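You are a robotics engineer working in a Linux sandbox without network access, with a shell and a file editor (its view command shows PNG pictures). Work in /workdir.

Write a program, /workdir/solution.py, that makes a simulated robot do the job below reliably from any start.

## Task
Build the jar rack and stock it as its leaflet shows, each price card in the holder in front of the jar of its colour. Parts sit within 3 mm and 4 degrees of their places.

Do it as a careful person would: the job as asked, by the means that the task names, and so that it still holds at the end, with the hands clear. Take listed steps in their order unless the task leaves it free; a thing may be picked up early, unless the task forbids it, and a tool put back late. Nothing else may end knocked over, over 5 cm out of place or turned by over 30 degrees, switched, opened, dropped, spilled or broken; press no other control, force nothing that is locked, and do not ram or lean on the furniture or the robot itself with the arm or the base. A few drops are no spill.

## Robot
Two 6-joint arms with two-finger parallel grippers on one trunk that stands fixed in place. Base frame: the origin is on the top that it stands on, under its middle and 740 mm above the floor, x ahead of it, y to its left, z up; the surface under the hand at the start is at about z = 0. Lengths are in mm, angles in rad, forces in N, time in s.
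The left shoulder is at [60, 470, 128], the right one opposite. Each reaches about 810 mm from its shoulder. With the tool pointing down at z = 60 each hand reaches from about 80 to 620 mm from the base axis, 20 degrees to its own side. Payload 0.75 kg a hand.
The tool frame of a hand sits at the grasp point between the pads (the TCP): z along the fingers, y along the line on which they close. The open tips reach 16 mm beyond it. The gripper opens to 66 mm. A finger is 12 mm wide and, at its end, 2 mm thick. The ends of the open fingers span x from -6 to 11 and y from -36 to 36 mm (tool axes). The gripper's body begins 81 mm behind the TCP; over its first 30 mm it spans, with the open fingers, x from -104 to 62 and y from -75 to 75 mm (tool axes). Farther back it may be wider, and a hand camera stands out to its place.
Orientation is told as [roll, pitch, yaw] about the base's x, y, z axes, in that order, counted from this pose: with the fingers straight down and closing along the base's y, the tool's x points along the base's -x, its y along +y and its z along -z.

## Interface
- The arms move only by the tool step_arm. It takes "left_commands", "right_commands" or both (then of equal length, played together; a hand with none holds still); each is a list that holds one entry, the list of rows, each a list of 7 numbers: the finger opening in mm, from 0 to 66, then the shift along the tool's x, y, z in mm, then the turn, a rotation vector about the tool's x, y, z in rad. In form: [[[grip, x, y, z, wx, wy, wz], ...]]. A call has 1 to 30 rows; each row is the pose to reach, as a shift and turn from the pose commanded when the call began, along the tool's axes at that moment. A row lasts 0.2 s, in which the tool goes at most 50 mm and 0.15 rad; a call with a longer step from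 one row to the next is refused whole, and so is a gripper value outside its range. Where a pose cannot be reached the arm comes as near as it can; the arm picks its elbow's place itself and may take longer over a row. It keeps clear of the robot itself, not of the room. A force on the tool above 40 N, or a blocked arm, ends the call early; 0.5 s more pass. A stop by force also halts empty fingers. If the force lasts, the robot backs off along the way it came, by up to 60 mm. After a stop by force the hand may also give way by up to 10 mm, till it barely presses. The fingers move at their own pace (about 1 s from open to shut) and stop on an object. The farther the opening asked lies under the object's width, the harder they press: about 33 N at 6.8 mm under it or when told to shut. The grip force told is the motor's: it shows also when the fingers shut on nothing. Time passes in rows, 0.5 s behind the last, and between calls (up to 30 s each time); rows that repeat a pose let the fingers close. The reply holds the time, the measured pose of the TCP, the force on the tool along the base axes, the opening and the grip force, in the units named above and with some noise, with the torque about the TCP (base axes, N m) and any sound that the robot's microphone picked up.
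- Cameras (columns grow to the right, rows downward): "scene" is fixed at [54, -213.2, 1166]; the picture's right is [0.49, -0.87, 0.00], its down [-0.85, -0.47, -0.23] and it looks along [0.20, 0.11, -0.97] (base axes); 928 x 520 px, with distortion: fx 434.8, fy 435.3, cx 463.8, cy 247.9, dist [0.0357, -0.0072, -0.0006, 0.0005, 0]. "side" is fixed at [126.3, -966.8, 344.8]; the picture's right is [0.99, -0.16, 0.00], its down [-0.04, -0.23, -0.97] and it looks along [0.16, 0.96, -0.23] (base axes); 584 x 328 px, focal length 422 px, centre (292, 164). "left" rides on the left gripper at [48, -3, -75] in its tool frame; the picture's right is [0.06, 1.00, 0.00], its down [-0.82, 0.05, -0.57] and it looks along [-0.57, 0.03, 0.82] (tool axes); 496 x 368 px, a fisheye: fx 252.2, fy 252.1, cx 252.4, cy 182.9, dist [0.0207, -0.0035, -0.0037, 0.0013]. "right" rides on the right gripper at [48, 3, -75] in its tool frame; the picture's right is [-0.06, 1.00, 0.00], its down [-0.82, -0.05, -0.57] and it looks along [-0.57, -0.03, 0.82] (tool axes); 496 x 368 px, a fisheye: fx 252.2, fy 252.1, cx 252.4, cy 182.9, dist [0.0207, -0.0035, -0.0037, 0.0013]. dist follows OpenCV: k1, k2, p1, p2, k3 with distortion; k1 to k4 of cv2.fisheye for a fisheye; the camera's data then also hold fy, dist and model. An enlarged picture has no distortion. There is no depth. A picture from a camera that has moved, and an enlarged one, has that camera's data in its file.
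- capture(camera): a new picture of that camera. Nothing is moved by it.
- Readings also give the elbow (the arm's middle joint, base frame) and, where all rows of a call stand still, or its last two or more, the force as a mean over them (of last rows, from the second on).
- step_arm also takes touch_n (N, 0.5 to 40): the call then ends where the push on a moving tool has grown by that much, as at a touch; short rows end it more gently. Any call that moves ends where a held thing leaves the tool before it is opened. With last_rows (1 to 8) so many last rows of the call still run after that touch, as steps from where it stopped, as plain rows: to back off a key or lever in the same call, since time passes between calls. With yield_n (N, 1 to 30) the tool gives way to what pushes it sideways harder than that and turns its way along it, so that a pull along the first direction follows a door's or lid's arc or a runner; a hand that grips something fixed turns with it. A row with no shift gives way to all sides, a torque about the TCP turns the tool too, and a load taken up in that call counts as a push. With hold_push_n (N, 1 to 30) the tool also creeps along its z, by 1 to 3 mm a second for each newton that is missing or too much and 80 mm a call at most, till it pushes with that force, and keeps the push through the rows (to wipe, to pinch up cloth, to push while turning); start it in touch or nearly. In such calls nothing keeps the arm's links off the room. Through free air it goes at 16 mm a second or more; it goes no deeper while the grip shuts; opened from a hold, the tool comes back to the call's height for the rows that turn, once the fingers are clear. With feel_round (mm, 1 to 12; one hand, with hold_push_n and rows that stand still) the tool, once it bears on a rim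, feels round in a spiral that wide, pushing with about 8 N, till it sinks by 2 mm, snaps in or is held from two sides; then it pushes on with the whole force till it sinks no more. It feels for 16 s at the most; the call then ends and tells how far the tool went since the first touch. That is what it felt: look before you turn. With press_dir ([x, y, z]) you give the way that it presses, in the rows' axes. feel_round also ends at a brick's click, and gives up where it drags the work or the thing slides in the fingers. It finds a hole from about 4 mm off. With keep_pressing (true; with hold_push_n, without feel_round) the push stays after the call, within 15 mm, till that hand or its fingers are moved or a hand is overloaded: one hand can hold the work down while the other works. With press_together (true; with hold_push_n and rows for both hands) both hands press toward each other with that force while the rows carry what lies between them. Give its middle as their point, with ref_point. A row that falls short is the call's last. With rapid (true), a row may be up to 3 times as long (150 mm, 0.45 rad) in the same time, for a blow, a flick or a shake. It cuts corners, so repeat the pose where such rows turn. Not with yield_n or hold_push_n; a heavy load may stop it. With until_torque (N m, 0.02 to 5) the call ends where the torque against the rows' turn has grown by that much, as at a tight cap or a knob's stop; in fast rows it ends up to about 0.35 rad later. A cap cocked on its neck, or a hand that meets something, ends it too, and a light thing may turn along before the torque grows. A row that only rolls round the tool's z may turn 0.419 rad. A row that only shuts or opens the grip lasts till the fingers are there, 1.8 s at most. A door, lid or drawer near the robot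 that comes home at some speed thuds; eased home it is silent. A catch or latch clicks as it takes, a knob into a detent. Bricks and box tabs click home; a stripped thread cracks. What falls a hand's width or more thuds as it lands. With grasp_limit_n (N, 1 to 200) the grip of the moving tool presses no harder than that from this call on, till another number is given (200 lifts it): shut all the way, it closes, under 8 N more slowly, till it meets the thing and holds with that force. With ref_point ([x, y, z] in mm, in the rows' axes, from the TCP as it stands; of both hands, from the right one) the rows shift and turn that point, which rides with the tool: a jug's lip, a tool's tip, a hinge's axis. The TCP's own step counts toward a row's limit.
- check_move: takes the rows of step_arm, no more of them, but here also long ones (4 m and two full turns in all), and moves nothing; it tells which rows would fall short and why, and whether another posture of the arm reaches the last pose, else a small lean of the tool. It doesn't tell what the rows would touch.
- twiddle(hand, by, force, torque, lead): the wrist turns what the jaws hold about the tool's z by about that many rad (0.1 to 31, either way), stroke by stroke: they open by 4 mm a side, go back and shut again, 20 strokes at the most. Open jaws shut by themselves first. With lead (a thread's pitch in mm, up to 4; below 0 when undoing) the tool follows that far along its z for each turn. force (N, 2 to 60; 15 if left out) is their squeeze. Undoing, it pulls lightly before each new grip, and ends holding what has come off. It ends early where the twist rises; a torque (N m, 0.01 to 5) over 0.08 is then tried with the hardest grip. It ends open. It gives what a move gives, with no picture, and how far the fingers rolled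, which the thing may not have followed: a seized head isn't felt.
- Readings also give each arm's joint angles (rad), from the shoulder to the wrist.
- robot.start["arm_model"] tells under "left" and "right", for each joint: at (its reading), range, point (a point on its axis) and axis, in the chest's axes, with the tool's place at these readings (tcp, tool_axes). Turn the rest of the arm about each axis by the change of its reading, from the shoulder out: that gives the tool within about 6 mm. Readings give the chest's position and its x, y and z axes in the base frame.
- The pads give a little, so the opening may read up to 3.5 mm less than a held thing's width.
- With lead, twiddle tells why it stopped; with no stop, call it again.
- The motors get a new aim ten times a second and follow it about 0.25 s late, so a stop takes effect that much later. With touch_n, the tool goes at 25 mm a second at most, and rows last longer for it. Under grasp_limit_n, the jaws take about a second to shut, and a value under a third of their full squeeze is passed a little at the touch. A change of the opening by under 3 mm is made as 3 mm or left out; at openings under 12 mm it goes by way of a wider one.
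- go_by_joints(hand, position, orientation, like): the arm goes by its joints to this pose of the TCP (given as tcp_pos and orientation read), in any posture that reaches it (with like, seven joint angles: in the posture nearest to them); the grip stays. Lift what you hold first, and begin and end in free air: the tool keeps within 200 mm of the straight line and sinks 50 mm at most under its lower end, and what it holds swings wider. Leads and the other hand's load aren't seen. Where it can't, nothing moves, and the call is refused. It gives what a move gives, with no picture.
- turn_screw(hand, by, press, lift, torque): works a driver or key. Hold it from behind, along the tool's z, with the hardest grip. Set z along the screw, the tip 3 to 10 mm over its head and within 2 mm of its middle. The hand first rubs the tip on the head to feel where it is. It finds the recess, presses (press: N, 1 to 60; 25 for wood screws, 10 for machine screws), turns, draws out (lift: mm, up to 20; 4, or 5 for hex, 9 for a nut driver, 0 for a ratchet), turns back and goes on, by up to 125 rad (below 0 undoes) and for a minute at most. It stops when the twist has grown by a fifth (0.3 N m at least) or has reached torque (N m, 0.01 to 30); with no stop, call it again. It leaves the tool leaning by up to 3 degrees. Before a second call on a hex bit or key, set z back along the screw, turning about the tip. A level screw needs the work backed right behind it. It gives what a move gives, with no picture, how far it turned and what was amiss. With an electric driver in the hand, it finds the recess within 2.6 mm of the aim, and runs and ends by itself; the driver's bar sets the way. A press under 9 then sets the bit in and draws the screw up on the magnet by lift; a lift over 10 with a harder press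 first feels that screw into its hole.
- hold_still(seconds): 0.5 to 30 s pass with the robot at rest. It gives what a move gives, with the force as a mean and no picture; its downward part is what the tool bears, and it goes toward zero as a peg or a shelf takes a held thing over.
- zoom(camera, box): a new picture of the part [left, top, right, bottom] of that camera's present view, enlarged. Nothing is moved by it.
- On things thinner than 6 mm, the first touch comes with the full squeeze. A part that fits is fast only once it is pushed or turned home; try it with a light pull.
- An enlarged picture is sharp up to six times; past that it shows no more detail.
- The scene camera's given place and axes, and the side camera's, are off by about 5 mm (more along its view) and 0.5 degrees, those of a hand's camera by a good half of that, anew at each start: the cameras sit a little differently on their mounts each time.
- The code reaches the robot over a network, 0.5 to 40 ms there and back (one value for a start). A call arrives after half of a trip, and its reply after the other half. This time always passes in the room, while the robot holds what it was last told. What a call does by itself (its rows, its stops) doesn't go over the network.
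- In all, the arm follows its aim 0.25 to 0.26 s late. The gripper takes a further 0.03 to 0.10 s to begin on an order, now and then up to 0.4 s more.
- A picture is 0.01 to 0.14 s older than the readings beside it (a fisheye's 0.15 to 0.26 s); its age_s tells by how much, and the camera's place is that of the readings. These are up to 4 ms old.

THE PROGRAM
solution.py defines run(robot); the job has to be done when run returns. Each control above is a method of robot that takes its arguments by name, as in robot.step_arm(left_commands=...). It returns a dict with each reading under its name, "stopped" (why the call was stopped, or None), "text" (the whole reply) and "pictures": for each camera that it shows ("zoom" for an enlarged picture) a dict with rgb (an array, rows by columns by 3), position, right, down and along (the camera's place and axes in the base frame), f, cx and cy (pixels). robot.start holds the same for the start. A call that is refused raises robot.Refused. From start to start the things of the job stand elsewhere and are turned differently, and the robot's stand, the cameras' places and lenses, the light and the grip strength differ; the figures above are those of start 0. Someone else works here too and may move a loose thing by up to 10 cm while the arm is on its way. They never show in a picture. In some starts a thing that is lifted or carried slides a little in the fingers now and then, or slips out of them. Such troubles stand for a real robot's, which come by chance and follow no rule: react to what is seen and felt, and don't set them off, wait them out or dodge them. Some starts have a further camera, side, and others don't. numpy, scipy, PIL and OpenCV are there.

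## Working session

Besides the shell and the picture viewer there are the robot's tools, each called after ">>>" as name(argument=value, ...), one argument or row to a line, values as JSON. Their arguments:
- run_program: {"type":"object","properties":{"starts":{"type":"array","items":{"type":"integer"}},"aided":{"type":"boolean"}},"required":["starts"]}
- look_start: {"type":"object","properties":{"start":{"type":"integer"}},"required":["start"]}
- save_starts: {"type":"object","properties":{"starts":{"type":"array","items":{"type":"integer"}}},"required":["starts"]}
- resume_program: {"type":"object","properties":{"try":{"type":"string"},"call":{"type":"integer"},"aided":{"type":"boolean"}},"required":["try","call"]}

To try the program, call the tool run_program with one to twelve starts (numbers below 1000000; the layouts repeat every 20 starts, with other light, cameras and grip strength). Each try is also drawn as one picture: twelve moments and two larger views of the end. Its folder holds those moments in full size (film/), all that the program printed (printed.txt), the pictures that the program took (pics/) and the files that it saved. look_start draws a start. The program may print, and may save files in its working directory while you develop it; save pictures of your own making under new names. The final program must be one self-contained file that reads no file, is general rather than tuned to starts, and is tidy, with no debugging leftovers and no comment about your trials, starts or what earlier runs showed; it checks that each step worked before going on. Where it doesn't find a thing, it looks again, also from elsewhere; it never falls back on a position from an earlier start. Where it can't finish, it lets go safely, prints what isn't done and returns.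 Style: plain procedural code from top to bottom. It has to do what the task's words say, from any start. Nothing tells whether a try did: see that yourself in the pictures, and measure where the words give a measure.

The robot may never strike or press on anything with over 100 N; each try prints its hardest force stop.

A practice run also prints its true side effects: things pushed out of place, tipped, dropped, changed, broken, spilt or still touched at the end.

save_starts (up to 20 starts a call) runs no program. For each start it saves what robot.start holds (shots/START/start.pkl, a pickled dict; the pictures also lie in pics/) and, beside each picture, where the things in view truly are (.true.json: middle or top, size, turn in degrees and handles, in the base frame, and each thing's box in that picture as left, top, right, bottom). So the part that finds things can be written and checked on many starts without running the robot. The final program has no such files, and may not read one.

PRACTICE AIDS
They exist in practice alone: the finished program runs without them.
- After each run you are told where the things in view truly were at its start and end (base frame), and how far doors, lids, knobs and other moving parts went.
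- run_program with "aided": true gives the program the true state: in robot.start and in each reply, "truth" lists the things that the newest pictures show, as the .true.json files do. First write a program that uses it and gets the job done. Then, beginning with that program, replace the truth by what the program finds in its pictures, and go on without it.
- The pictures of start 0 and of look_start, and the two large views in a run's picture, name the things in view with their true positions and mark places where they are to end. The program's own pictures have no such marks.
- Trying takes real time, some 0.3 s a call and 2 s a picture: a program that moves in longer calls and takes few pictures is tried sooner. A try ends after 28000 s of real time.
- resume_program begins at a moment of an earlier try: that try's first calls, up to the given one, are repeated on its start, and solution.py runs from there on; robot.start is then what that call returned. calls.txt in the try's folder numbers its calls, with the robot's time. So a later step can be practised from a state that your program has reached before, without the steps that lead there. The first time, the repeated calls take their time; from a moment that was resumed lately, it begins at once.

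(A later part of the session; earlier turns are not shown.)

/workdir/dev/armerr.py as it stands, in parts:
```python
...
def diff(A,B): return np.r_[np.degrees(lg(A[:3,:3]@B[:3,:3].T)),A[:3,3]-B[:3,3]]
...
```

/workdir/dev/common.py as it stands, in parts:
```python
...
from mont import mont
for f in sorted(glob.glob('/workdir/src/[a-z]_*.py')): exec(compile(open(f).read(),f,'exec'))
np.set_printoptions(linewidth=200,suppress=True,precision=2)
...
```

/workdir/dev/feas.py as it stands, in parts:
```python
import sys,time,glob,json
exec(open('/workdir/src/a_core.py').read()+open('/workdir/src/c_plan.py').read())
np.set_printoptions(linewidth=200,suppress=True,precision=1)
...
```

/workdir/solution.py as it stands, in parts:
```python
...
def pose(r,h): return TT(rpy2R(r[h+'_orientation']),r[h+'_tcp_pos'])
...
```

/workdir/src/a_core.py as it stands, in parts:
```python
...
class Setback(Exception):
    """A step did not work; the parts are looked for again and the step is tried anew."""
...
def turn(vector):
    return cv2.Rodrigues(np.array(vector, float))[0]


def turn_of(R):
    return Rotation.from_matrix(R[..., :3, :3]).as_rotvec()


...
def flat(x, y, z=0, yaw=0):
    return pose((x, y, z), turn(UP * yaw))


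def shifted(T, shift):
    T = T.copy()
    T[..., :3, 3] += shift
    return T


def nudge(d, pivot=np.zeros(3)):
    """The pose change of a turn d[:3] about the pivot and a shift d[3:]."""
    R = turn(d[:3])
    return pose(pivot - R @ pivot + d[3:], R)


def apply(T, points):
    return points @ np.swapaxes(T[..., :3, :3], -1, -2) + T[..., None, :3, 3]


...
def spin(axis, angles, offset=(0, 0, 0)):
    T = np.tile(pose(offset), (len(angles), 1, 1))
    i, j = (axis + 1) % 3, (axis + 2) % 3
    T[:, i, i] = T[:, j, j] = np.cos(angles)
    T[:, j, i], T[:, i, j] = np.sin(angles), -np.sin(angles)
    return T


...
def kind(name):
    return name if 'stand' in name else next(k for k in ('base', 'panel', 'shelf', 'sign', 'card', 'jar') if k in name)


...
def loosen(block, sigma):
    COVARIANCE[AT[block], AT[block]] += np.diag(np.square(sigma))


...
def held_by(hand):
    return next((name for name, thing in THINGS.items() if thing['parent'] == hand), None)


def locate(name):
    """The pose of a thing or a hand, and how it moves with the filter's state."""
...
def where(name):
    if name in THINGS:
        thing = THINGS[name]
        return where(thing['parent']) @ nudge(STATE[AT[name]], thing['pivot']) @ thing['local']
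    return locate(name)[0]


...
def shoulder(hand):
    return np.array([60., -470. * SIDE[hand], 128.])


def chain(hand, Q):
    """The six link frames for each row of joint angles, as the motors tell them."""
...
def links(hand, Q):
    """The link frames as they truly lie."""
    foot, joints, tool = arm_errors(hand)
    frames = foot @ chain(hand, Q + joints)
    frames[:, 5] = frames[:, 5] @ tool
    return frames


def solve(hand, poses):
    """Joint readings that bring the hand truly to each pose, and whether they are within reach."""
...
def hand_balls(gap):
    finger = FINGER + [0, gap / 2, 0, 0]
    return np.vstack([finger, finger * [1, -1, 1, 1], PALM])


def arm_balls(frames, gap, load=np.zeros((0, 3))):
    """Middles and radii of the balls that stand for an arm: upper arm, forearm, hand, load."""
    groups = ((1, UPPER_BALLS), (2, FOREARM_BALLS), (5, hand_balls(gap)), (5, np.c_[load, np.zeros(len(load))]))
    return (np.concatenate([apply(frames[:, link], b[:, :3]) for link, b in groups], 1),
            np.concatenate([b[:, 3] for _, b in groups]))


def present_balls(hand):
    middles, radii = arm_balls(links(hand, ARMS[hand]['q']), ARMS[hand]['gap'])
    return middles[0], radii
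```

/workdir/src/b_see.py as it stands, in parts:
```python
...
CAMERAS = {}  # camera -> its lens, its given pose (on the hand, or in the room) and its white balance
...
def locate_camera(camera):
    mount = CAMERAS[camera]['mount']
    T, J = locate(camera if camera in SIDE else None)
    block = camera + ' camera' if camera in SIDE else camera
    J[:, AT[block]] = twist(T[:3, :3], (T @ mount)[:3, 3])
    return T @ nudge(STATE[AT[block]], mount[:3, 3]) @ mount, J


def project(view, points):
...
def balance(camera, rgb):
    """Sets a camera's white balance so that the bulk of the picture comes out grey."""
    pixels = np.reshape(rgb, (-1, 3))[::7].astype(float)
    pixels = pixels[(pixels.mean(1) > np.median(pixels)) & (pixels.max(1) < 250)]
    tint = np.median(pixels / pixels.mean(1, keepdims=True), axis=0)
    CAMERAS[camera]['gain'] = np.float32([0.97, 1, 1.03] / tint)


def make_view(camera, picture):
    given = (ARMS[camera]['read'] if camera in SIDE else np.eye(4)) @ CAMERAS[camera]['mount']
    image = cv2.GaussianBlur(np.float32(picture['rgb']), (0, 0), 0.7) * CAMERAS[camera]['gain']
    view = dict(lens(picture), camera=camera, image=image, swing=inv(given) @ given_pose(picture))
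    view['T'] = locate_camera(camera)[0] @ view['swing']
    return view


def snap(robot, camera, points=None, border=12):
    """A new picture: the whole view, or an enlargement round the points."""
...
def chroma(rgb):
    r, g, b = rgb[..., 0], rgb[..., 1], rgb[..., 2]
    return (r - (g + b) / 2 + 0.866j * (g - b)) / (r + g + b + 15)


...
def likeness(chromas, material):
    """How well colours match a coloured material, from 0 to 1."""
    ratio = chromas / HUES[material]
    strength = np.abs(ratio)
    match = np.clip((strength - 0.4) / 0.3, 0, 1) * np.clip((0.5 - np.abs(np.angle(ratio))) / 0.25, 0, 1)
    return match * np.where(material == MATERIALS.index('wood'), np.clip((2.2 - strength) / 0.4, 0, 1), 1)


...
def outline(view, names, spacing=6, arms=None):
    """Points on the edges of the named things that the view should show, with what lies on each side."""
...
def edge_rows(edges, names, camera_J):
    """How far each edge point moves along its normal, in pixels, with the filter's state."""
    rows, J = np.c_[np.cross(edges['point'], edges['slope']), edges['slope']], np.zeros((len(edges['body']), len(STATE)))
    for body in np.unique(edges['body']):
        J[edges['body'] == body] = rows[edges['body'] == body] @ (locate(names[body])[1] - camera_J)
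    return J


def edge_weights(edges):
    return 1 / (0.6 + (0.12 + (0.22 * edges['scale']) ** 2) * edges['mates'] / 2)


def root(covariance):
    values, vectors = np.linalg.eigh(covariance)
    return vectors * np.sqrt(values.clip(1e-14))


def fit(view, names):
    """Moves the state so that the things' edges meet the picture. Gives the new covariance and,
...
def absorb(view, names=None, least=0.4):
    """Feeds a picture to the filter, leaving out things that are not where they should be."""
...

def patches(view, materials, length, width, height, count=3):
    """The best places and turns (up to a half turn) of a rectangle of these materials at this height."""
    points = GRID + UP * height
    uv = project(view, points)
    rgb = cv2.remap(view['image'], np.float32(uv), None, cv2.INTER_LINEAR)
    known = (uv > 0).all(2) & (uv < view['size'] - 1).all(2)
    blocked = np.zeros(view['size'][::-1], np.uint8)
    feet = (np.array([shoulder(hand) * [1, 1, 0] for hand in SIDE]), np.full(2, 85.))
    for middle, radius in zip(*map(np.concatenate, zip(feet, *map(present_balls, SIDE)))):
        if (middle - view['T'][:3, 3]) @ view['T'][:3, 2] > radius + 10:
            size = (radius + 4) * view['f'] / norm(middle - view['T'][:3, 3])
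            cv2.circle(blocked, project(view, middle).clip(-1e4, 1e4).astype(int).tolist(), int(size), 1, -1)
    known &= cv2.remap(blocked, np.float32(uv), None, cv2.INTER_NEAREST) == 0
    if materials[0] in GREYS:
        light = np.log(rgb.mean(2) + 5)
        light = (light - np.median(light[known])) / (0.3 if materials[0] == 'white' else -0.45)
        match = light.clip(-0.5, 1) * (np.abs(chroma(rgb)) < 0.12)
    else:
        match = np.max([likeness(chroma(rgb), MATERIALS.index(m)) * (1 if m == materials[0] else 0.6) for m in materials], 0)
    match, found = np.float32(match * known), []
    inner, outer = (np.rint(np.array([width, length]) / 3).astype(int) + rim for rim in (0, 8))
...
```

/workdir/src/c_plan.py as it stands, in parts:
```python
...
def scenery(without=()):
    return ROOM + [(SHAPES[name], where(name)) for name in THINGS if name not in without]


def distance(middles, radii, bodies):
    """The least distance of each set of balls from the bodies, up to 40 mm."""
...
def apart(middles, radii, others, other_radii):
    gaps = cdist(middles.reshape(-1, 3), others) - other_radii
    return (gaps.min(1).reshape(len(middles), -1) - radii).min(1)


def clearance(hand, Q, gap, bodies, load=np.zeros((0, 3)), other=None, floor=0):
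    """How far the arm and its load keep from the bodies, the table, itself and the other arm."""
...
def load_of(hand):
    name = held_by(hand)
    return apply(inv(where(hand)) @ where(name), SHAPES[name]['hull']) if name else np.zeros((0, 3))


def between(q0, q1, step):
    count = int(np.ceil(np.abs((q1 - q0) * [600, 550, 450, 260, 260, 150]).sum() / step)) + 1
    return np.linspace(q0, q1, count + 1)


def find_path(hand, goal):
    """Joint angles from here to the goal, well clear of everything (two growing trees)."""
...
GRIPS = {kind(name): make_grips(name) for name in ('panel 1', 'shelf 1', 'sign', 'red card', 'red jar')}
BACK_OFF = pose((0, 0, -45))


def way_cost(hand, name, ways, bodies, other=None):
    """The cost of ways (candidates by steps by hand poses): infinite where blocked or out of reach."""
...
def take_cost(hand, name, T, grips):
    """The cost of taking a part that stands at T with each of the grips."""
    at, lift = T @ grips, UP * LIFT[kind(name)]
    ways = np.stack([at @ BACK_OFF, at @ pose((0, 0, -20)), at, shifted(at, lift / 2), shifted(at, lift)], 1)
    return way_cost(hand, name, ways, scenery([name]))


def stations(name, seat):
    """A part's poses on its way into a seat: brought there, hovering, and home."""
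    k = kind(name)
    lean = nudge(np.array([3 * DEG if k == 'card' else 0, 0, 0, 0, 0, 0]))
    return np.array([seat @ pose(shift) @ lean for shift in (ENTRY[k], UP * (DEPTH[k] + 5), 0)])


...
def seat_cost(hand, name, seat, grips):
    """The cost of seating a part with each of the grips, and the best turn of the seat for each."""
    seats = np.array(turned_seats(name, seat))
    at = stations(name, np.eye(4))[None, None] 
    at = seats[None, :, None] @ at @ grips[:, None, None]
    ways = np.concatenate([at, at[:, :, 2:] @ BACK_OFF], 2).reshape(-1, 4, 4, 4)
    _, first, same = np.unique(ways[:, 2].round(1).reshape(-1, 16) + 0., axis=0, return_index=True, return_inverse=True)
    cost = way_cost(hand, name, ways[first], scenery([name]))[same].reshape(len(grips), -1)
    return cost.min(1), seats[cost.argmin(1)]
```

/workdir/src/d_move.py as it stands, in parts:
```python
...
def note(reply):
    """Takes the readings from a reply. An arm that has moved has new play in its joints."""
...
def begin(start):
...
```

```bash
cd /workdir/src; python3 - <<'E'
s=open('b_see.py').read()
s=s.replace('def patches(view, materials, length, width, height, count=3):','def patches(view, without, materials, length, width, height, count=3):')
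s=s.replace("""    known &= cv2.remap(blocked""","""    for name in THINGS:
        if name not in without and (materials[0] in GREYS or kind(name) not in ('base', 'shelf')):
            corners = project(view, apply(where(name), SHAPES[name]['hull'])).clip(-1e4, 1e4)
            cv2.fillConvexPoly(blocked, cv2.convexHull(np.int32(corners + 0.5)), 1)
    known &= cv2.remap(blocked""")
open('b_see.py','w').write(s)
s=open('c_plan.py').read()
s=s.replace("    at = stations(name, np.eye(4))[None, None] \n    at = seats[None, :, None] @ at @ grips[:, None, None]\n","    at = seats[None, :, None] @ stations(name, np.eye(4)) @ grips[:, None, None]\n")
s+='''

def grips_fit(name, first, second):
    """Whether two hands can hold a part at once, and each back off from it."""
    b = hand_balls(OPENING[kind(name)])
    return min(apart(apply(np.array([one, one @ pose((0, 0, -20)), one @ BACK_OFF]), b[:, :3]), b[:, 3],
                     apply(two, b[:, :3]), b[:, 3]).min() for one, two in ((first, second), (second, first))) > 6


def random_poses(count, low, high, tilt):
    T = spin(2, RANDOM.uniform(0, 2 * np.pi, count))
    return shifted(T @ spin(0, RANDOM.normal(0, tilt, count)) @ spin(1, RANDOM.normal(0, tilt, count)),
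                   RANDOM.uniform(low, high, (count, 3)))


def meeting(name, giver, given, taken):
    """A pose in the air where one hand can pass a part to the other, or None."""
    taker, gap, bodies = OTHER[giver], OPENING[kind(name)], scenery([name])
    T = shifted(random_poses(1500, (170, -130, 170), (460, 130, 340), 0.3), 0) @ pose(-(given + taken)[:3, 3] / 2)
    angles, cost = {}, 3 * (1 - T[:, 2, 2])
    for hand, grip in ((giver, given), (taker, taken)):
        Q, ok = solve(hand, np.stack([T @ grip, T @ grip @ BACK_OFF], 1))
        angles[hand] = Q = Q.reshape(-1, 2, 6)
        cost += np.where(ok.reshape(-1, 2).all(1), np.exp(-np.minimum(Q - LOW, HIGH - Q) / 0.2).sum((1, 2)), np.inf)
    for i in np.argsort(cost)[:min(40, np.isfinite(cost).sum())]:
        load = apply(inv(given), SHAPES[name]['hull'])
        middles, radii = arm_balls(links(giver, angles[giver][i, 0]), gap)
        if (clearance(giver, angles[giver][i], gap, bodies, load, floor=45).min() > 25
                and clearance(taker, angles[taker][i], gap, bodies, floor=45).min() > 25
                and apart(*arm_balls(links(taker, angles[taker][i]), gap), middles[0], radii).min() > 5):
            return T[i]
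    return None


def plan_pass(name, giver, givens, give_cost, seat):
    """The cheapest pair of grips, and a meeting pose, for passing a part on to its seat."""
    grips, cost = GRIPS[kind(name)]
    total = give_cost[:, None] + cost + seat_cost(OTHER[giver], name, seat, grips)[0]
    tried = 0
    for flat_index in np.argsort(total, axis=None)[:min(2500, np.isfinite(total).sum())]:
        i, j = np.unravel_index(flat_index, total.shape)
        if tried < 12 and grips_fit(name, givens[i], grips[j]):
            tried += 1
            T = meeting(name, giver, givens[i], grips[j])
            if T is not None:
                return total[i, j], givens[i], grips[j], T
    return np.inf, None, None, None


def plan_rest(name, hand, grip, seat=None):
    """A free place on the table for a held part; with a seat, one that the other hand can serve it from."""
    grips, cost = GRIPS[kind(name)]
    bodies, hull = scenery([name]), SHAPES[name]['hull']
    spots = random_poses(1500, (110, -380, 0), (540, 380, 0), 0)
    spots = spots[solve(hand, spots @ pose(ENTRY[kind(name)]) @ grip)[1]]
    spots = spots[distance(apply(spots, hull), np.zeros(len(hull)), bodies) > 28][:150]
    at = spots[:, None] @ stations(name, np.eye(4)) @ grip
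    total = way_cost(hand, name, np.concatenate([at, at[:, 2:] @ BACK_OFF], 1), bodies)
    if seat is not None:
        cost = cost + seat_cost(OTHER[hand], name, seat, grips)[0]
        best = np.argsort(cost)[:40]
        order = np.argsort(total + norm(spots[:, :3, 3] - shoulder(OTHER[hand]), axis=1) / 100)
        total[order[25:]] = np.inf
        for i in order[:25]:
            total[i] += (cost[best] + take_cost(OTHER[hand], name, spots[i], grips[best])).min()
    return spots[total.argmin()] if np.isfinite(total).any() else None


def plan_take(name, seat):
    """The hand and grip to take a part with: straight to its seat if that is easy, else by a relay."""
    grips, cost = GRIPS[kind(name)]
    taking = {hand: cost + take_cost(hand, name, where(name), grips) for hand in SIDE}
    options = []
    for hand in SIDE:
        if np.isfinite(taking[hand]).any():
            total = taking[hand] + seat_cost(hand, name, seat, grips)[0]
            options.append((total.min(), hand, grips[total.argmin()]))
    if options and min(option[0] for option in options) > RELAY_COST:
        for _, hand, _ in list(options):
            if kind(name) in STANDS_ALONE:
                options.append((taking[hand].min() + RELAY_COST + 2, hand, grips[taking[hand].argmin()]))
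            else:
                total, grip, _, _ = plan_pass(name, hand, grips, taking[hand], seat)
                options.append((total + RELAY_COST, hand, grip))
    return min(options, key=lambda option: option[0], default=(np.inf, None, None))
'''
s=s.replace("BACK_OFF = pose((0, 0, -45))\n","BACK_OFF = pose((0, 0, -45))\nRELAY_COST = 5\nSTANDS_ALONE = ('shelf', 'jar')\n")
s=s.replace("shifted(random_poses(1500, (170, -130, 170), (460, 130, 340), 0.3), 0)","random_poses(1500, (170, -130, 170), (460, 130, 340), 0.3)")
open('c_plan.py','w').write(s)
E
cat >> d_move.py <<'E'


def send(robot, hand, poses, **options):
    """Plays poses of the hand, as the motors tell them. Returns False if the call was cut short."""
    arm = ARMS[hand]
    while len(poses):
        steps = inv(arm['command']) @ poses[:29]
        turns = turn_of(steps)
        count = np.argmax(np.r_[norm(turns, axis=1) > 2.6, True])
        rows = np.c_[np.full(len(steps), arm['opening']), steps[:, :3, 3], turns][:count].tolist()
        reply = note(robot.step_arm(**{hand + '_commands': [rows + rows[-1:]]}, **options))
        arm['command'], poses = poses[count - 1], poses[count:]
        trace_move(hand, reply, count)  # dev
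        if reply['stopped'] or norm((arm['read'] - arm['command'])[:3, 3]) > 40:
            arm.update(command=arm['read'], anchored=False)
            return False
    return True


def push(robot, hand, shift, turned=(0, 0, 0), step=8, **options):
    """Shifts and turns the hand's command along the base's axes."""
    C = ARMS[hand]['command']
    count = int(max(norm(shift) / step, norm(turned) / 0.05)) + 1
    return send(robot, hand, np.array([pose(C[:3, 3] + t * np.array(shift), turn(t * np.array(turned)) @ C[:3, :3])
                                       for t in np.arange(1, count + 1) / count]), **options)


def grip(robot, hand, opening, **options):
    ARMS[hand]['opening'] = opening
    push(robot, hand, (0, 0, 0), **options)


def miss(hand, target):
    """The shift and turn of the readings that would bring the hand truly to the target."""
    want, read = chain(hand, solve(hand, target)[0])[0, 5], ARMS[hand]['read']
    return (want - read)[:3, 3], turn_of(want @ inv(read))


def glide(robot, hand, target, within=1.0, tries=4, step=8):
    """Goes straight to the target, and corrects what the soft joints leave over."""
    for attempt in range(tries):
        shift, turned = miss(hand, target)
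        if norm(shift * [1, 1, 0.6]) < within and norm(turned) < 0.008 * within:
            break
        gain = 1 if attempt == 0 else 0.8
        if not push(robot, hand, gain * shift, gain * turned, step):
            raise Setback('the %s hand was stopped on its way' % hand)


def go_by_joints(robot, hand, q):
    T = chain(hand, q)[0, 5]
    note(robot.go_by_joints(hand=hand, position=T[:3, 3].tolist(), like=np.insert(q, 2, 0).tolist(),
                            orientation=Rotation.from_matrix(T[:3, :3] @ HAND_DOWN).as_euler('xyz').tolist()))
    ARMS[hand].update(command=T, anchored=True)


def travel(robot, hand, target):
    """Takes the hand through free air to the target."""
    arm, (Q, ok) = ARMS[hand], solve(hand, target)
    path = find_path(hand, Q[0]) if ok[0] else None
    if path is None:
        raise Setback('no free way for the %s hand' % hand)
    poses = []
    for q0, q1 in zip(path, path[1:]):
        Q = between(q0, q1, 3)
        T = chain(hand, Q)[:, 5]
        rows = np.r_[0, np.cumsum(np.maximum(norm(np.diff(T[:, :3, 3], axis=0), axis=1) / 30,
                                             norm(turn_of(inv(T[:-1]) @ T[1:]), axis=1) / 0.11))]
        ease = np.linspace(0, 1, int(1.2 * rows[-1]) + 3)[1:]
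        ease -= 0.2 * np.sin(2 * np.pi * ease) / (2 * np.pi)
        poses += list(chain(hand, q0 + (q1 - q0) * np.interp(ease * rows[-1], rows, np.linspace(0, 1, len(Q)))[:, None])[:, 5])
    poses = np.array(poses)
    sag = UP * 10 * (norm(poses[:, :2, 3] - shoulder(hand)[:2], axis=1, keepdims=True) / 500) ** 2
    fading = 0.7 ** np.arange(1, len(poses) + 1)[:, None]
    if not send(robot, hand, shifted(poses, sag + fading * ((arm['command'] - arm['read'])[:3, 3] - sag))):
        raise Setback('the %s hand was stopped on its way' % hand)


def parking(hand, heading=1.1):
    angle = -SIDE[hand] * heading
    return flat(*shoulder(hand)[:2], 0, angle) @ pose((270, 0, 290), HAND_DOWN)


def park(robot, hand, heading=1.1):
    if norm((where(hand) - parking(hand, heading))[:3, 3]) > 40:
        travel(robot, hand, parking(hand, heading))


def rise(robot):
    """Lifts both hands from where they start and swings them out of the scene camera's way."""
    for hand in SIDE:
        T = ARMS[hand]['read']
        inward = (shoulder(hand) - T[:3, 3]) * [1, 1, 0]
        push(robot, hand, UP * max(0, 340 - T[2, 3]) + inward * max(0, 1 - 430 / norm(inward)), step=25)
    for hand in SIDE:
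        q = solve(hand, shifted(parking(hand), UP * 30))[0][0]
        go_by_joints(robot, hand, q)
E
cat > e_look.py <<'E'


# ---------------------------------------------------------------- looking

ON_TABLE = np.array([0.002, 0.002, 0.04, 6, 6, 0.2])
ON_TABLE_DRIFT = np.array([0, 0, 0.01, 1.5, 1.5, 0])
SEATED = {'panel': (0.002, 0.008, 0.002, 0.25, 0.25, 0.15), 'shelf': (0.004, 0.002, 0.004, 0.6, 0.6, 0.2),
          'sign': (0.03, 0.002, 0.004, 0.7, 0.6, 0.3), 'card': (0.06, 0.01, 0.01, 0.5, 0.4, 0.2),
          'jar': (0.01, 0.01, 0.01, 0.9, 0.9, 0.2)}
FOOTPRINT = {'base': (['dark'], 290, 170, 18), 'shelf': (['white'], 280, 58, 8),
             'panel stand': (['wood', 'orange'], 120, 165, 15), 'sign stand': (['wood'], 140, 44, 15),
             'card stand': (['wood', *UPPER_ROW, *LOWER_ROW], 205, 67, 12)}
FOOTPRINT.update({colour + ' jar': ([colour], 36, 36, 58) for colour in UPPER_ROW + LOWER_ROW})
CARD_PLACES = [flat(x, y, 8) @ nudge(np.array([-4 * DEG, 0, 0, 0, 0, 0])) for y in (-21, 21) for x in (-68, 0, 68)]


def family(name):
    return [name] + [member for child, thing in THINGS.items() if thing['parent'] == name for member in family(child)]


def carrier(name):
    """The thing on the table, or in a hand, that a thing rides on."""
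    parent = THINGS[name]['parent']
    return carrier(parent) if parent in THINGS else name


def hull_of(*names):
    return np.vstack([apply(where(name), SHAPES[name]['hull']) for name in names])


def agreement(shares, names):
    share, count = np.array([shares.get(name, (0, 0)) for name in names]).T
    return share @ count / (count.sum() + 1e-9), count.sum()


def try_poses(view, name, poses, sigma):
    """Fits a thing from each of the poses and keeps the one that meets the picture best."""
    before, results = (STATE.copy(), COVARIANCE.copy(), dict(THINGS)), []
    for T in poses:
        put(name, None, T, sigma)
        covariance, shares = fit(view, family(name))
        share, count = agreement(shares, family(name))
        results.append((share * count / (count + 5), STATE.copy(), covariance, dict(THINGS)))
        STATE[:], COVARIANCE[:] = before[:2]
    best = max(results, key=lambda result: result[0])
    log('find', name, [round(result[0], 2) for result in results])  # dev
    THINGS.clear()
    THINGS.update(best[3] if best[0] > 0.5 else before[2])
    if best[0] > 0.5:
        STATE[:], COVARIANCE[:] = best[1:3]
    return best[0] > 0.5


def find_in(robot, view, name):
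    """Looks for a thing that stands upright on the table, first in the view and then enlarged."""
    footprint = FOOTPRINT.get(name) or FOOTPRINT[kind(name)]
    for _, x, y, yaw in patches(view, family(name), *footprint):
        poses = [flat(x, y, 0, yaw), flat(x, y, 0, yaw + np.pi)]
        if name in ('sign stand', 'card stand') or kind(name) == 'jar':
            poses = [max(poses, key=lambda T: T[:3, 1] @ T[:3, 3])]
        around = apply(np.array(poses), SHAPES[name]['hull']).reshape(-1, 3)
        close = snap(robot, view['camera'], np.vstack([around, around + UP * (190 if name == 'panel stand' else 20)]))
        if try_poses(close, name, poses, ON_TABLE * [1, 1, kind(name) != 'jar', 1, 1, 1]):
            return True
    return False


def survey(robot):
    """Finds every loose thing and stand in the scene camera, moving the arms aside as needed."""
    missing = ['base', 'panel stand', 'card stand', 'sign stand', 'shelf 1', 'shelf 2'] + list(FOOTPRINT)[5:]
    contents = {'panel stand': {'panel 1': flat(-35, 0, 10), 'panel 2': flat(35, 0, 10)}, 'sign stand': {'sign': flat(0, 0, 8)}}
    for heading in (1.1, 0.2, 1.9):
        for hand in SIDE if heading != 1.1 else ():
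            park(robot, hand, heading)
        view = snap(robot, 'scene')
        for name in list(missing):
            put(name, None, flat(0, 0, -500), ON_TABLE)
            for part, local in contents.get(name, {}).items():
                put(part, name, local, 1.5 * np.array(SEATED[kind(part)]))
            if find_in(robot, view, name):
                missing.remove(name)
            else:
                for member in family(name):
                    del THINGS[member]
        if not missing:
            break
    return missing


def viewpoints(hand, target, nearest, farthest, count=400, others=None):
    """Reachable and free joint angles from which the hand's camera faces the target."""
    T = spin(2, RANDOM.uniform(0, 2 * np.pi, count)) @ spin(1, RANDOM.uniform(-1.0, 0.6, count))
    T = T @ spin(0, RANDOM.normal(0, 0.3, count)) @ pose(R=HAND_DOWN)
    sight = CAMERAS[hand]['mount'][:3, 3] + RANDOM.uniform(nearest, farthest, (count, 1)) * [-0.45, 0, 0.89]
    T = shifted(T, target - np.einsum('nij,nj->ni', T[:, :3, :3], sight))
    Q, ok = solve(hand, T)
    Q = Q[ok & (np.minimum(Q - LOW, HIGH - Q).min(1) > 0.08)][:120]
    if len(Q):
        Q = Q[clearance(hand, Q, 66, scenery(), other=others or present_balls(OTHER[hand]), floor=70) > 35]
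    return Q


def calibrate(robot, hand):
    """Learns an arm's errors from pictures of the things, taken in widely different postures."""
    names = sorted(THINGS, key=lambda name: norm(where(name)[:3, 3] - shoulder(hand) - [250, SIDE[hand] * 200, 0]))
    targets = [where(name)[:3, 3] for name in ('base', 'sign stand', names[0], names[4]) if name in THINGS]
    Q = np.vstack([viewpoints(hand, target, 300, 420) for target in targets])
    Q = Q[links(hand, Q)[:, 5, 2, 3] > 210]
    chosen = [Q[norm(Q - np.median(Q, 0), axis=1).argmin()]]
    for _ in range(6):
        chosen.append(Q[cdist(Q * [1, 1, 1, 1, 1, 0.5], np.array(chosen) * [1, 1, 1, 1, 1, 0.5]).min(1).argmax()])
    grip(robot, hand, 66)
    for i, q in enumerate(chosen[:1] + sorted(chosen[1:], key=lambda q: q[5])):
        try:
            travel(robot, hand, links(hand, q)[0, 5])
        except Setback:
            continue
        picture = robot.capture(camera=hand)['pictures'][hand]
        if i == 0:
            balance(hand, picture['rgb'])
        absorb(make_view(hand, picture))
    park(robot, hand)


def read_cards(robot):
    """Tells which card stands in which place of their stand, by a picture from the front."""
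    stand = where('card stand')
    hand = min(SIDE, key=lambda hand: norm(stand[:3, 3] - shoulder(hand)))
    Q = viewpoints(hand, stand[:3, 3], 200, 300, 1500)
    sights = apply(inv(stand), (links(hand, Q)[:, 5] @ CAMERAS[hand]['mount'])[:, :3, 3])
    travel(robot, hand, links(hand, Q[norm(sights - [0, -170, 180], axis=1).argmin()])[0, 5])
    view = snap(robot, hand, np.vstack([hull_of('card stand'), hull_of('card stand') + UP * 30]))
    absorb(view, ['card stand'])
    face = np.array([(x, -0.8, z) for x in np.arange(-21, 22, 3) for z in (26, 29, 32)])
    uv = project(view, apply(where('card stand') @ np.array(CARD_PLACES), face))
    chromas, colours = chroma(cv2.remap(view['image'], np.float32(uv), None, cv2.INTER_LINEAR)), UPPER_ROW + LOWER_ROW
    match = np.array([likeness(chromas, MATERIALS.index(colour)).mean(1) for colour in colours])
    for i, place in enumerate(max(itertools.permutations(range(6)), key=lambda order: match[range(6), order].sum())):
        log('card', colours[i], place, match[i, place])  # dev
        if match[i, place] > 0.15:
            put(colours[i] + ' card', 'card stand', CARD_PLACES[place], SEATED['card'])
    absorb(view, family('card stand'))


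def spread_rows(name, reference):
    """How the corners of a thing move with the filter's state, seen from the reference."""
    (T, J), (frame, reference_J) = locate(name), locate(reference)
    low, high = SHAPES[name]['bounds']
    corners = apply(T, np.array(list(itertools.product(*zip(low, high * [1, 1, 0.3])))))
    return np.vstack([np.c_[np.cross(corner, frame[:3, :3].T), frame[:3, :3].T] for corner in corners]) @ (J - reference_J)


def doubt(rows, covariance):
    return np.sqrt(np.einsum('ij,jk,ik->i', rows, covariance, rows, optimize=True).reshape(-1, 3).mean(0)) * [1, 1, 0.6]


def best_viewpoint(hand, name, reference, others):
    """The joint angles from which a picture would tell most about a thing's place on the reference."""
    arm, rows, L = ARMS[hand], spread_rows(name, reference), root(COVARIANCE)
    names = list({name, *(family(reference) if reference in THINGS else ())})
    target, present, results = hull_of(name).mean(0), dict(arm), []
    for q in [arm['q'], *viewpoints(hand, target, 170, 480, 800, others)[:24]]:
        arm.update(q=q, read=chain(hand, q)[0, 5], gap=66)
        T, J = locate_camera(hand)
        view = dict(CAMERAS[hand], T=T)
        view.update({key: 2 * view[key] for key in ('f', 'fy', 'cx', 'cy', 'size')})
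        edges = outline(view, names, 10)
        G = edge_rows(edges, names, J) @ L
        weights = edge_weights(edges) * np.where(edges['sides'][0] == edges['sides'][1], 0.15, 0.6)
        left = norm(doubt(rows @ L, inv(G.T * weights @ G + np.eye(len(L)))))
        results.append((left * (1 if results else 0.8), len(results), q))
    arm.update(present)
    return min(results)[2]


def look_at(robot, camera, name, around=25):
    """Takes a picture of a thing and its surroundings, if the camera can see enough of it."""
    view = dict(CAMERAS[camera], T=locate_camera(camera)[0])
    view.update({key: 4 * view[key] for key in ('f', 'fy', 'cx', 'cy', 'size')})
    points = outline(view, [name], 4)['point']
    if len(points) < 4:
        return {}
    corners = around * np.array(list(itertools.product((-1, 1), (-1, 1), (-1.5, 0.3))))
    return absorb(snap(robot, camera, (points[:, None] + corners).reshape(-1, 3), 4))


def inspect(robot, name, reference, within, helper=None, others=None):
    """Looks at a thing until its place on the reference is known well enough, if need be from
    a new viewpoint of the helping hand. Returns the share of its edges that were met, and their number."""
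    seen = [look_at(robot, camera, name).get(name, (0, 0)) for camera in (*SIDE, 'scene')]
    for _ in range(2 if helper else 0):
        if doubt(spread_rows(name, reference), COVARIANCE).max() < within:
            break
        q = best_viewpoint(helper, name, reference, others)
        if norm(q - ARMS[helper]['q']) < 1e-6:
            break
        try:
            travel(robot, helper, links(helper, q)[0, 5])
        except Setback:
            continue
        if ARMS[helper]['opening'] < 66:
            grip(robot, helper, 66)
        seen += [look_at(robot, camera, name).get(name, (0, 0)) for camera in (helper, 'scene')]
    log('inspect', name, np.round(seen, 1).tolist(), doubt(spread_rows(name, reference), COVARIANCE))  # dev
    return agreement(dict(enumerate(seen)), range(len(seen)))
E
cat > f_job.py <<'E'


# ---------------------------------------------------------------- taking and seating

GRIPPED = np.array([0.004, 0.03, 0.004, 1.5, 0.3, 1.5])
SLIDING = np.array([0.005, 0.07, 0.005, 2.5, 0.1, 2.5])


def sweep(hand, poses):
    """The balls of an arm at each of the poses, as one set."""
    middles, radii = arm_balls(links(hand, solve(hand, poses)[0]), ARMS[hand]['gap'], load_of(hand))
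    return middles.reshape(-1, 3), np.tile(np.maximum(radii, 7), len(middles))


def make_way(robot, hand, poses):
    """Parks the other hand if it is near where this one has to go."""
    other, (middles, radii) = OTHER[hand], sweep(hand, poses)
    if not held_by(other) and apart(middles[None], radii, *present_balls(other))[0] < 30:
        park(robot, other)


def approach(robot, hand, poses):
    make_way(robot, hand, poses)
    try:
        travel(robot, hand, poses[0])
    except Setback:
        if held_by(OTHER[hand]):
            raise
        park(robot, OTHER[hand])
        travel(robot, hand, poses[0])


def clamp(hand, name):
    """Makes a part ride on the hand, lined up with the pads that have shut on it."""
    local = inv(where(hand)) @ where(name)
    if kind(name) == 'jar':
        across = np.cross(local[:3, 2], np.cross([0, 1, 0], local[:3, 2]))
    else:
        across = local[:3, np.abs(local[1, :3]).argmax()]
    local = nudge(np.r_[np.cross(across * np.sign(across[1]), [0, 1, 0]), 0, 0, 0]) @ local
    local[1, 3] = 0
    put(name, hand, local, GRIPPED * ([8, 1, 1, 1, 1, 1] if kind(name) in STANDS_ALONE else 1))


def close_on(robot, hand, name, hold):
    """Brings the open hand round a part, checking twice that it is still there, and shuts it."""
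    grip(robot, hand, OPENING[kind(name)])
    approach(robot, hand, where(name) @ hold @ np.array([BACK_OFF, np.eye(4)]))
    for back in (45, 22):
        glide(robot, hand, where(name) @ hold @ pose((0, 0, -back)), 2, 2)
        if THINGS[carrier(name)]['parent'] is None:
            loosen(carrier(name), ON_TABLE_DRIFT * [1, 1, kind(name) != 'jar', 1, 1, 1])
        share, count = inspect(robot, name, hand, 1.0)
        if share < 0.4 and count > 3:
            raise Setback('the %s is not where it was' % name)
    glide(robot, hand, where(name) @ hold @ pose((0, 0, -5)), 1.5, 2, 5)
    glide(robot, hand, where(name) @ hold, 1.0, 3, 3)
    log('at grip', name, turn_of(inv(where(name) @ hold) @ where(hand)) / DEG, (inv(where(name) @ hold) @ where(hand))[:3, 3])  # dev
    grip(robot, hand, 0)
    if not -4 < ARMS[hand]['gap'] - WIDTH[kind(name)] < 2.5:
        gap = ARMS[hand]['gap']
        let_go(robot, hand, OPENING[kind(name)])
        raise Setback('the fingers shut to %.0f mm on the %s' % (gap, name))
    clamp(hand, name)


def let_go(robot, hand, opening):
    grip(robot, hand, opening)
    start = where(hand)
    for back in (10, 25, 45):
        glide(robot, hand, start @ pose((0, 0, -back)), 1, 1, 6)


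def check_load(hand, name):
    if ARMS[hand]['gap'] < WIDTH[kind(name)] - 4:
        raise Setback('the %s has slipped out of the fingers' % name)


def take(robot, hand, name, hold):
    close_on(robot, hand, name, hold)
    start = where(hand)
    for height in (8, 22, LIFT[kind(name)]):
        glide(robot, hand, shifted(start, UP * height), 1, 1, 3 + height / 8)
    check_load(hand, name)


def pass_on(robot, giver, name, seat):
    """Passes a part from hand to hand in the air."""
    given, taker = inv(where(name)) @ where(giver), OTHER[giver]
    total, _, taken, T = plan_pass(name, giver, given[None], np.zeros(1), seat)
    if not np.isfinite(total):
        raise Setback('no way to pass the %s to the other hand' % name)
    approach(robot, giver, (T @ given)[None])
    loosen(name, SLIDING)
    inspect(robot, name, giver, 0.8, taker)
    close_on(robot, taker, name, taken)
    let_go(robot, giver, OPENING[kind(name)])
    check_load(taker, name)


def lower(robot, hand, name, seat):
    """Lowers a hovering part into its seat, feeling round for the way in where it bears on a rim.
    Returns how far it stays above its seat."""
    goal = stations(name, seat)[2] @ inv(where(name)) @ where(hand)
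    arm = ARMS[hand]

    def height():
        return (where(hand) - goal)[2, 3]

    def slack():
        return (arm['command'] - arm['read'])[:3, 3]

    free = slack()

    def descend(aside):
        while height() > -3 and (free - slack())[2] < 6.5:
            shift, turned = miss(hand, shifted(goal, aside + UP * height()))
            touching = (free - slack())[2] > 3 or height() < DEPTH[kind(name)] - 2
            if not push(robot, hand, shift * [0.7, 0.7, 0] * (not touching) - UP * 2.5, 0.5 * turned * (not touching), 1.5):
                return
            log('  down %.1f' % height(), (inv(seat) @ where(name))[:2, 3], free - slack())  # dev

    descend(np.zeros(3))
    axes = seat[:3, :3] * {'panel': (1, 1, 0), 'shelf': (1, 0, 0), 'sign': (1, 0, 0), 'card': (1, 1, 0), 'jar': (1, 1, 0)}[kind(name)]
    for k in range(16):
        if height() < 2.5:
            break
        rim = height()
        aim = axes @ [(-1) ** k, (-1) ** (k // 2) * 0.7, 0] * (1.2 + 0.3 * k)
        for _ in range(10):
            way = (aim - (where(hand) - goal)[:3, 3]) * [1, 1, 0]
            if norm(way) < 0.7 or (slack() - free) @ way / norm(way) > 8 or height() < rim - 2:
                break
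            push(robot, hand, way / norm(way) * 1.3 + UP * np.clip((free - slack())[2] - 6, -1, 1))
            log('  feel %.1f' % height(), (inv(seat) @ where(name))[:2, 3], free - slack())  # dev
        if height() < rim - 2:
            push(robot, hand, (free - slack()) * [0.7, 0.7, 0])
            descend(aim)
    left = height()
    push(robot, hand, (free - slack()) * 0.7)
    return left


def set_down(robot, hand, name, parent, local):
    """Carries a held part to a place on the base or the table, lowers it there and lets go."""
    k, helper = kind(name), OTHER[hand]

    def hand_stations():
        return stations(name, where(parent) @ local) @ inv(where(name)) @ where(hand)

    approach(robot, hand, hand_stations())
    check_load(hand, name)
    loosen(name, SLIDING)
    for station in (0, 1):
        glide(robot, hand, hand_stations()[station], 2, 2, 6)
        if parent:
            loosen(parent, ON_TABLE_DRIFT * (1 if station == 0 else 0.2))
        way = hand_stations()
        share, count = inspect(robot, name, parent, (1.2, 0.5)[station], helper, sweep(hand, np.r_[way, way[2:] @ BACK_OFF]))
        if share < 0.35:
            raise Setback('the %s is not where it should be in the hand' % name)
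    glide(robot, hand, hand_stations()[1], 0.7, 4, 3)
    left = lower(robot, hand, name, where(parent) @ local)
    log('lowered', name, left)  # dev
    if left > 4:
        glide(robot, hand, hand_stations()[0], 3, 2, 5)
        raise Setback('the %s does not go into its place' % name)
    put(name, parent, local, (0.04, 0.04, 0.03 * (k != 'jar'), 2, 2, 3) if parent else ON_TABLE * [1, 1, k != 'jar', 0.5, 0.5, 1])
    let_go(robot, hand, OPENING[k])


def deliver(robot, name, local):
    """Brings a part from wherever it is to its seat on the base, and checks that it sits there."""
    for _ in range(6):
        seat, hand = where('base') @ local, THINGS[name]['parent']
        if hand not in SIDE:
            cost, hand, hold = plan_take(name, seat)
            log('plan', name, cost, hand)  # dev
            if not np.isfinite(cost):
                raise Setback('the %s is out of reach' % name)
            take(robot, hand, name, hold)
        hold = inv(where(name)) @ where(hand)
        cost, turned = seat_cost(hand, name, seat, hold[None])
        if np.isfinite(cost[0]):
            set_down(robot, hand, name, 'base', inv(where('base')) @ turned[0])
            break
        spot = plan_rest(name, hand, hold, seat) if kind(name) in STANDS_ALONE else None
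        if spot is not None:
            set_down(robot, hand, name, None, spot)
        else:
            pass_on(robot, hand, name, seat)
    share, count = inspect(robot, name, 'base', 0.8, OTHER[hand])
    off = STATE[AT[name]]
    log('seated', name, share, count, off[:3] / DEG, off[3:])  # dev
    if share < 0.4 or np.abs(off[3:]).max() > 2.5:
        raise Setback('the %s does not sit in its place' % name)
    put(name, 'base', THINGS[name]['local'], SEATED[kind(name)])


def run(robot):
    if not resume(robot):  # dev
        begin(robot.start)
        rise(robot)
        log('missing', survey(robot))
        for hand in SIDE:
            calibrate(robot, hand)
        read_cards(robot)
    for names, local in itertools.chain(*SEATS):
        if any(THINGS[name]['parent'] == 'base' and norm((THINGS[name]['local'] - local)[:3, 3]) < 1 for name in names):
            continue
        checkpoint(robot)  # dev
        name = min((name for name in names if THINGS[name]['parent'] != 'base'),
                   key=lambda name: norm((where(name) - where('base'))[:3, 3]))
        deliver(robot, name, local)
E
cat > z_dev.py <<'E'


# ---- dev only
import time, pickle, os, traceback
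np.set_printoptions(linewidth=200, suppress=True, precision=1)
DEV = dict(t0=time.time(), n=0, calls=0, file=None, pics=True)


def log(*a):
    text = '%4d %4.0f ' % (DEV['calls'], time.time() - DEV['t0']) + ' '.join('%.2f' % x if isinstance(x, float) else str(x) for x in a)
    print(text, file=DEV['file'], flush=True)


def trace(view, shares):
    DEV['n'] += 1
    log('   pic', DEV['n'], view['camera'], 'f%.0f' % view['f'], ' '.join('%s %.2f/%.0f' % (k.replace(' ', '_'), *v) for k, v in shares.items() if v[1] > 3))
    if DEV['pics']:
        im = view['image'][:, :, ::-1]
        im = np.ascontiguousarray(np.clip(im * (240 / max(120, np.percentile(im, 99.5))), 0, 255).astype('uint8'))
        if 'edges' in view:
            for u, m in zip(view['edges']['uv'], view['met']):
                cv2.circle(im, np.round(u).astype(int).tolist(), 1, (0, 255, 0) if m > 0.3 else (0, 0, 255), -1)
        cv2.imwrite('v%03d.jpg' % DEV['n'], im)


def trace_move(hand, reply, count):
    head = reply['text'].split('time_s')[0].strip()
    extra = [l for l in reply['text'].split('\n') if not l.startswith(('left_', 'right_', 'time_s', 'chest'))]
    if reply['stopped'] or extra:
        log('   move', hand, count, reply['stopped'], extra)


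class Counted:
    def __init__(self, robot):
        self.robot, self.start, self.Refused = robot, robot.start, robot.Refused

    def __getattr__(self, key):
        def call(**kw):
            DEV['calls'] += 1
            return getattr(self.robot, key)(**kw)
        return call


def checkpoint(robot):
    reply = note(robot.hold_still(seconds=0.5))
    pickle.dump((STATE, COVARIANCE, THINGS, ARMS, CAMERAS, DEV['calls'], DEV['n']), open('ck%04d.pkl' % DEV['calls'], 'wb'))
    log('CHECKPOINT')


def resume(robot):
    if not RESUME:
        return False
    a, b, c, d, e, DEV['calls'], DEV['n'] = pickle.loads(RESUME)
    STATE[:], COVARIANCE[:] = a, b
    THINGS.update(c), ARMS.update(d), CAMERAS.update(e)
    return True


RESUME = None
real_run = run


def run(robot):
    DEV['file'] = open('log.txt', 'w')
    try:
        real_run(Counted(robot))
    except Exception:
        log(traceback.format_exc())
        print(traceback.format_exc()[-600:])
    pickle.dump((STATE, COVARIANCE, THINGS, ARMS, CAMERAS), open('end.pkl', 'wb'))
    log('END')
E
cat > /workdir/dev/build.py <<'E'
import sys,glob
s=''.join(open(f).read() for f in sorted(glob.glob('/workdir/src/[a-z]_*.py')))
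if len(sys.argv)>1:
    import base64,zlib
    s=s.replace('RESUME = None','import base64, zlib\nRESUME = zlib.decompress(base64.b64decode(%r))'%base64.b64encode(zlib.compress(open(sys.argv[1],'rb').read())))
open('/workdir/solution.py','w').write(s)
E
cd /workdir; python3 dev/build.py; python3 -c "import solution"; wc -l solution.py
```

```text
1528 solution.py
```

>>> run_program(
  starts=[6],
)

```text
start 6: the program ran to its end; ended at 143 s after 82 calls; force stops 0; side effects: none; picture: runs/008_start6/film.png
truly, at the start (base frame, mm): jar rack base middle [194.0, -120.0, 15.0], turned -75.0 degrees; stepped side panel middle [460.0, 202.0, 104.0], turned -62.0 degrees; stepped side panel middle [493.0, 140.0, 104.0], turned -62.0 degrees; jar shelf middle [299.0, 272.0, 9.0], turned -78.0 degrees; jar shelf middle [140.0, 228.0, 9.0], turned -89.0 degrees; rack sign middle [388.0, -160.0, 36.0], turned -84.0 degrees; red sweet jar middle [340.0, -433.0, 30.0], turned -84.0 degrees; red price card middle [451.0, -485.0, 25.0], turned -92.0 degrees; yellow sweet jar middle [250.0, -334.0, 30.0], turned 162.0 degrees; yellow price card middle [494.0, -486.0, 25.0], turned -92.0 degrees; green sweet jar middle [359.0, -363.0, 30.0], turned -84.0 degrees; green price card middle [455.0, -349.0, 25.0], turned -92.0 degrees; purple sweet jar middle [212.0, -536.0, 30.0], turned -92.0 degrees; purple price card middle [496.0, -419.0, 25.0], turned -92.0 degrees; pink sweet jar middle [348.0, -545.0, 30.0], turned -101.0 degrees; pink price card middle [453.0, -417.0, 25.0], turned -92.0 degrees
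truly, at the end (base frame, mm): jar rack base middle [194.0, -120.0, 15.0], turned -75.0 degrees; stepped side panel middle [460.0, 202.0, 104.0], turned -62.0 degrees; stepped side panel middle [493.0, 140.0, 104.0], turned -62.0 degrees; jar shelf middle [299.0, 272.0, 9.0], turned -78.0 degrees; jar shelf middle [140.0, 228.0, 9.0], turned -89.0 degrees; rack sign middle [388.0, -160.0, 36.0], turned -84.0 degrees; red sweet jar middle [340.0, -433.0, 30.0], turned -84.0 degrees; red price card middle [451.0, -485.0, 25.0], turned -92.0 degrees; yellow sweet jar middle [250.0, -334.0, 30.0], turned 162.0 degrees; yellow price card middle [494.0, -486.0, 25.0], turned -92.0 degrees; green sweet jar middle [359.0, -363.0, 30.0], turned -84.0 degrees; green price card middle [455.0, -349.0, 25.0], turned -92.0 degrees; purple sweet jar middle [212.0, -536.0, 30.0], turned -92.0 degrees; purple price card middle [496.0, -419.0, 25.0], turned -92.0 degrees; pink sweet jar middle [348.0, -545.0, 30.0], turned -101.0 degrees; pink price card middle [453.0, -417.0, 25.0], turned -92.0 degrees
Traceback (most recent call last):
  File "solution.py", line 1523, in run
    real_run(Counted(robot))
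    ~~~~~~~~^^^^^^^^^^^^^^^^
  File "solution.py", line 1450, in run
    read_cards(robot)
    ~~~~~~~~~~^^^^^^^
  File "solution.py", line 1165, in read_cards
    stand = where('card stand')
  File "solution.py", line 264, in where
    return locate(name)[0]
           ~~~~~~^^^^^^
  File "solution.py", line 254, in locate
    thing = THINGS[name]
            ~~~~~~^^^^^^
KeyError: 'card stand'
```

```bash
cd /workdir/runs/008_start6; cut -c1-230 log.txt | head -70; ls | head -30; ls pics | head -5
```

```text
   1    1    move left 5 None ["left joints allow a turn about the tool's z of: [2.967, -2.967]"]
   2    2    move right 4 None ["right joints allow a turn about the tool's z of: [2.793, -3.142]"]
   6    9 find base [np.float64(0.47), np.float64(0.86)]
   7   10 find panel stand [np.float64(0.18), np.float64(0.14)]
   8   11 find panel stand [np.float64(0.4), np.float64(0.66)]
   9   12 find card stand [np.float64(0.46)]
  10   13 find card stand [np.float64(0.05)]
  11   14 find card stand [np.float64(0.04)]
  12   15 find sign stand [np.float64(0.03)]
  13   16 find sign stand [np.float64(0.04)]
  14   17 find sign stand [np.float64(0.17)]
  15   18 find shelf 1 [np.float64(0.58), np.float64(0.88)]
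  16   20 find shelf 2 [np.float64(0.6), np.float64(0.91)]
  17   21 find purple jar [np.float64(0.5)]
  18   22 find pink jar [np.float64(0.67)]
  19   23 find blue jar [np.float64(0.58)]
  20   24 find red jar [np.float64(0.6)]
  21   24 find yellow jar [np.float64(0.7)]
  22   25 find green jar [np.float64(0.59)]
  23   27    move left 11 None ["left joints allow a turn about the tool's z of: [2.967, -2.967]"]
  24   29    move right 11 None ["right joints allow a turn about the tool's z of: [2.967, -2.967]"]
  26   31 find card stand [np.float64(0.45)]
  27   32 find card stand [np.float64(0.18)]
  28   33 find card stand [np.float64(0.27)]
  29   34 find sign stand [np.float64(0.26)]
  30   35 find sign stand [np.float64(0.17)]
  31   36 find sign stand [np.float64(0.06)]
  32   37 find purple jar [np.float64(0.39)]
  33   40    move left 20 None ["left joints allow a turn about the tool's z of: [2.967, -2.967]"]
  34   43    move right 20 None ["right joints allow a turn about the tool's z of: [2.967, -2.967]"]
  36   46 find card stand [np.float64(0.47)]
  37   46 find card stand [np.float64(0.05)]
  38   47 find card stand [np.float64(0.04)]
  39   48 find sign stand [np.float64(0.19)]
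  40   49 find sign stand [np.float64(0.17)]
  41   50 find sign stand [np.float64(0.07)]
  42   51 find purple jar [np.float64(0.42)]
  42   51 missing ['card stand', 'sign stand', 'purple jar']
  43   52    move left 1 None ["left joints allow a turn about the tool's z of: [2.967, -2.967]"]
  44   56    move left 29 None ["left joints allow a turn about the tool's z of: [2.967, -2.967]"]
  45   57    move left 7 None ["left joints allow a turn about the tool's z of: [2.967, -2.967]"]
  46   58    pic 1 left f252 base 0.85/35 panel_stand 0.68/66 panel_1 0.88/36 panel_2 0.91/38 shelf_1 0.93/51 shelf_2 0.90/18
  47   63    move left 28 None ["left joints allow a turn about the tool's z of: [0.873, -5.061]"]
  48   66    move left 11 None ["left joints allow a turn about the tool's z of: [0.175, -5.76]"]
  49   67    pic 2 left f252 base 0.86/6 panel_stand 0.62/62 panel_1 0.87/18 panel_2 0.91/32 shelf_1 0.91/69 shelf_2 0.81/10
  50   69    move left 19 None ["left joints allow a turn about the tool's z of: [0.349, -5.585]"]
  51   70    pic 3 left f252 base 0.62/29 panel_stand 0.76/73 panel_1 0.84/28 panel_2 0.79/23 shelf_1 0.91/63 shelf_2 0.82/71
  52   73    move left 17 None ["left joints allow a turn about the tool's z of: [0.698, -5.236]"]
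  53   74    pic 4 left f252 base 0.42/71 panel_stand 0.70/53 panel_1 0.69/21 panel_2 0.82/25 shelf_1 0.78/41 shelf_2 0.70/44
  54   79    move left 27 None ["left joints allow a turn about the tool's z of: [3.84, -2.094]"]
  55   81    move left 14 None ["left joints allow a turn about the tool's z of: [5.236, -0.698]"]
  56   82    pic 5 left f252 base 0.76/6 panel_stand 0.59/26 shelf_1 0.75/61 shelf_2 0.87/56
  57   86    move left 25 None ["left joints allow a turn about the tool's z of: [5.411, -0.524]"]
  58   88    pic 6 left f252 base 0.58/74 panel_stand 0.72/72 panel_1 0.69/13 panel_2 0.41/7 shelf_1 0.89/107 shelf_2 0.81/40
  59   91    move left 26 None ["left joints allow a turn about the tool's z of: [5.76, -0.175]"]
  60   93    pic 7 left f252 base 0.86/194 panel_stand 0.60/14 panel_1 0.93/3 shelf_1 0.79/27 shelf_2 0.87/41
  61   96    move left 29 None ["left joints allow a turn about the tool's z of: [4.189, -1.92]"]
  62   99    move left 16 None ["left joints allow a turn about the tool's z of: [2.967, -2.967]"]
  63   99    move right 1 None ["right joints allow a turn about the tool's z of: [2.967, -2.967]"]
  64  103    move right 29 None ["right joints allow a turn about the tool's z of: [2.793, -3.316]"]
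  65  104    move right 5 None ["right joints allow a turn about the tool's z of: [2.618, -3.316]"]
  66  105    pic 8 right f252 base 0.80/154 panel_stand 0.72/46 panel_1 0.88/17 panel_2 0.91/15 shelf_1 0.73/17
  67  109    move right 28 None ["right joints allow a turn about the tool's z of: [4.887, -1.047]"]
  68  112    move right 12 None ["right joints allow a turn about the tool's z of: [5.76, -0.175]"]
  69  113    pic 9 right f252 base 0.81/191 shelf_2 0.84/26
  70  116    move right 24 None ["right joints allow a turn about the tool's z of: [5.061, -0.873]"]
  71  117    pic 10 right f252 base 0.71/102 shelf_2 0.86/28 red_jar 0.90/5 yellow_jar 0.91/3 green_jar 0.93/4
  72  120    move right 14 None ["right joints allow a turn about the tool's z of: [4.887, -1.047]"]
  73  121    pic 11 right f252 base 0.88/57 panel_stand 0.68/30 panel_1 0.92/17 panel_2 0.89/15 shelf_1 0.57/14 shelf_2 0.89/11
  74  125    move right 28 None ["right joints allow a turn about the tool's z of: [1.92, -4.014]"]
calls.txt
end.pkl
film
film.png
log.txt
pics
printed.txt
solution.py
v001.jpg
v002.jpg
v003.jpg
v004.jpg
v005.jpg
v006.jpg
v007.jpg
v008.jpg
v009.jpg
v010.jpg
v011.jpg
v012.jpg
v013.jpg
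v014.jpg
000_left.json
000_left.png
000_right.json
000_right.png
000_scene.json
```

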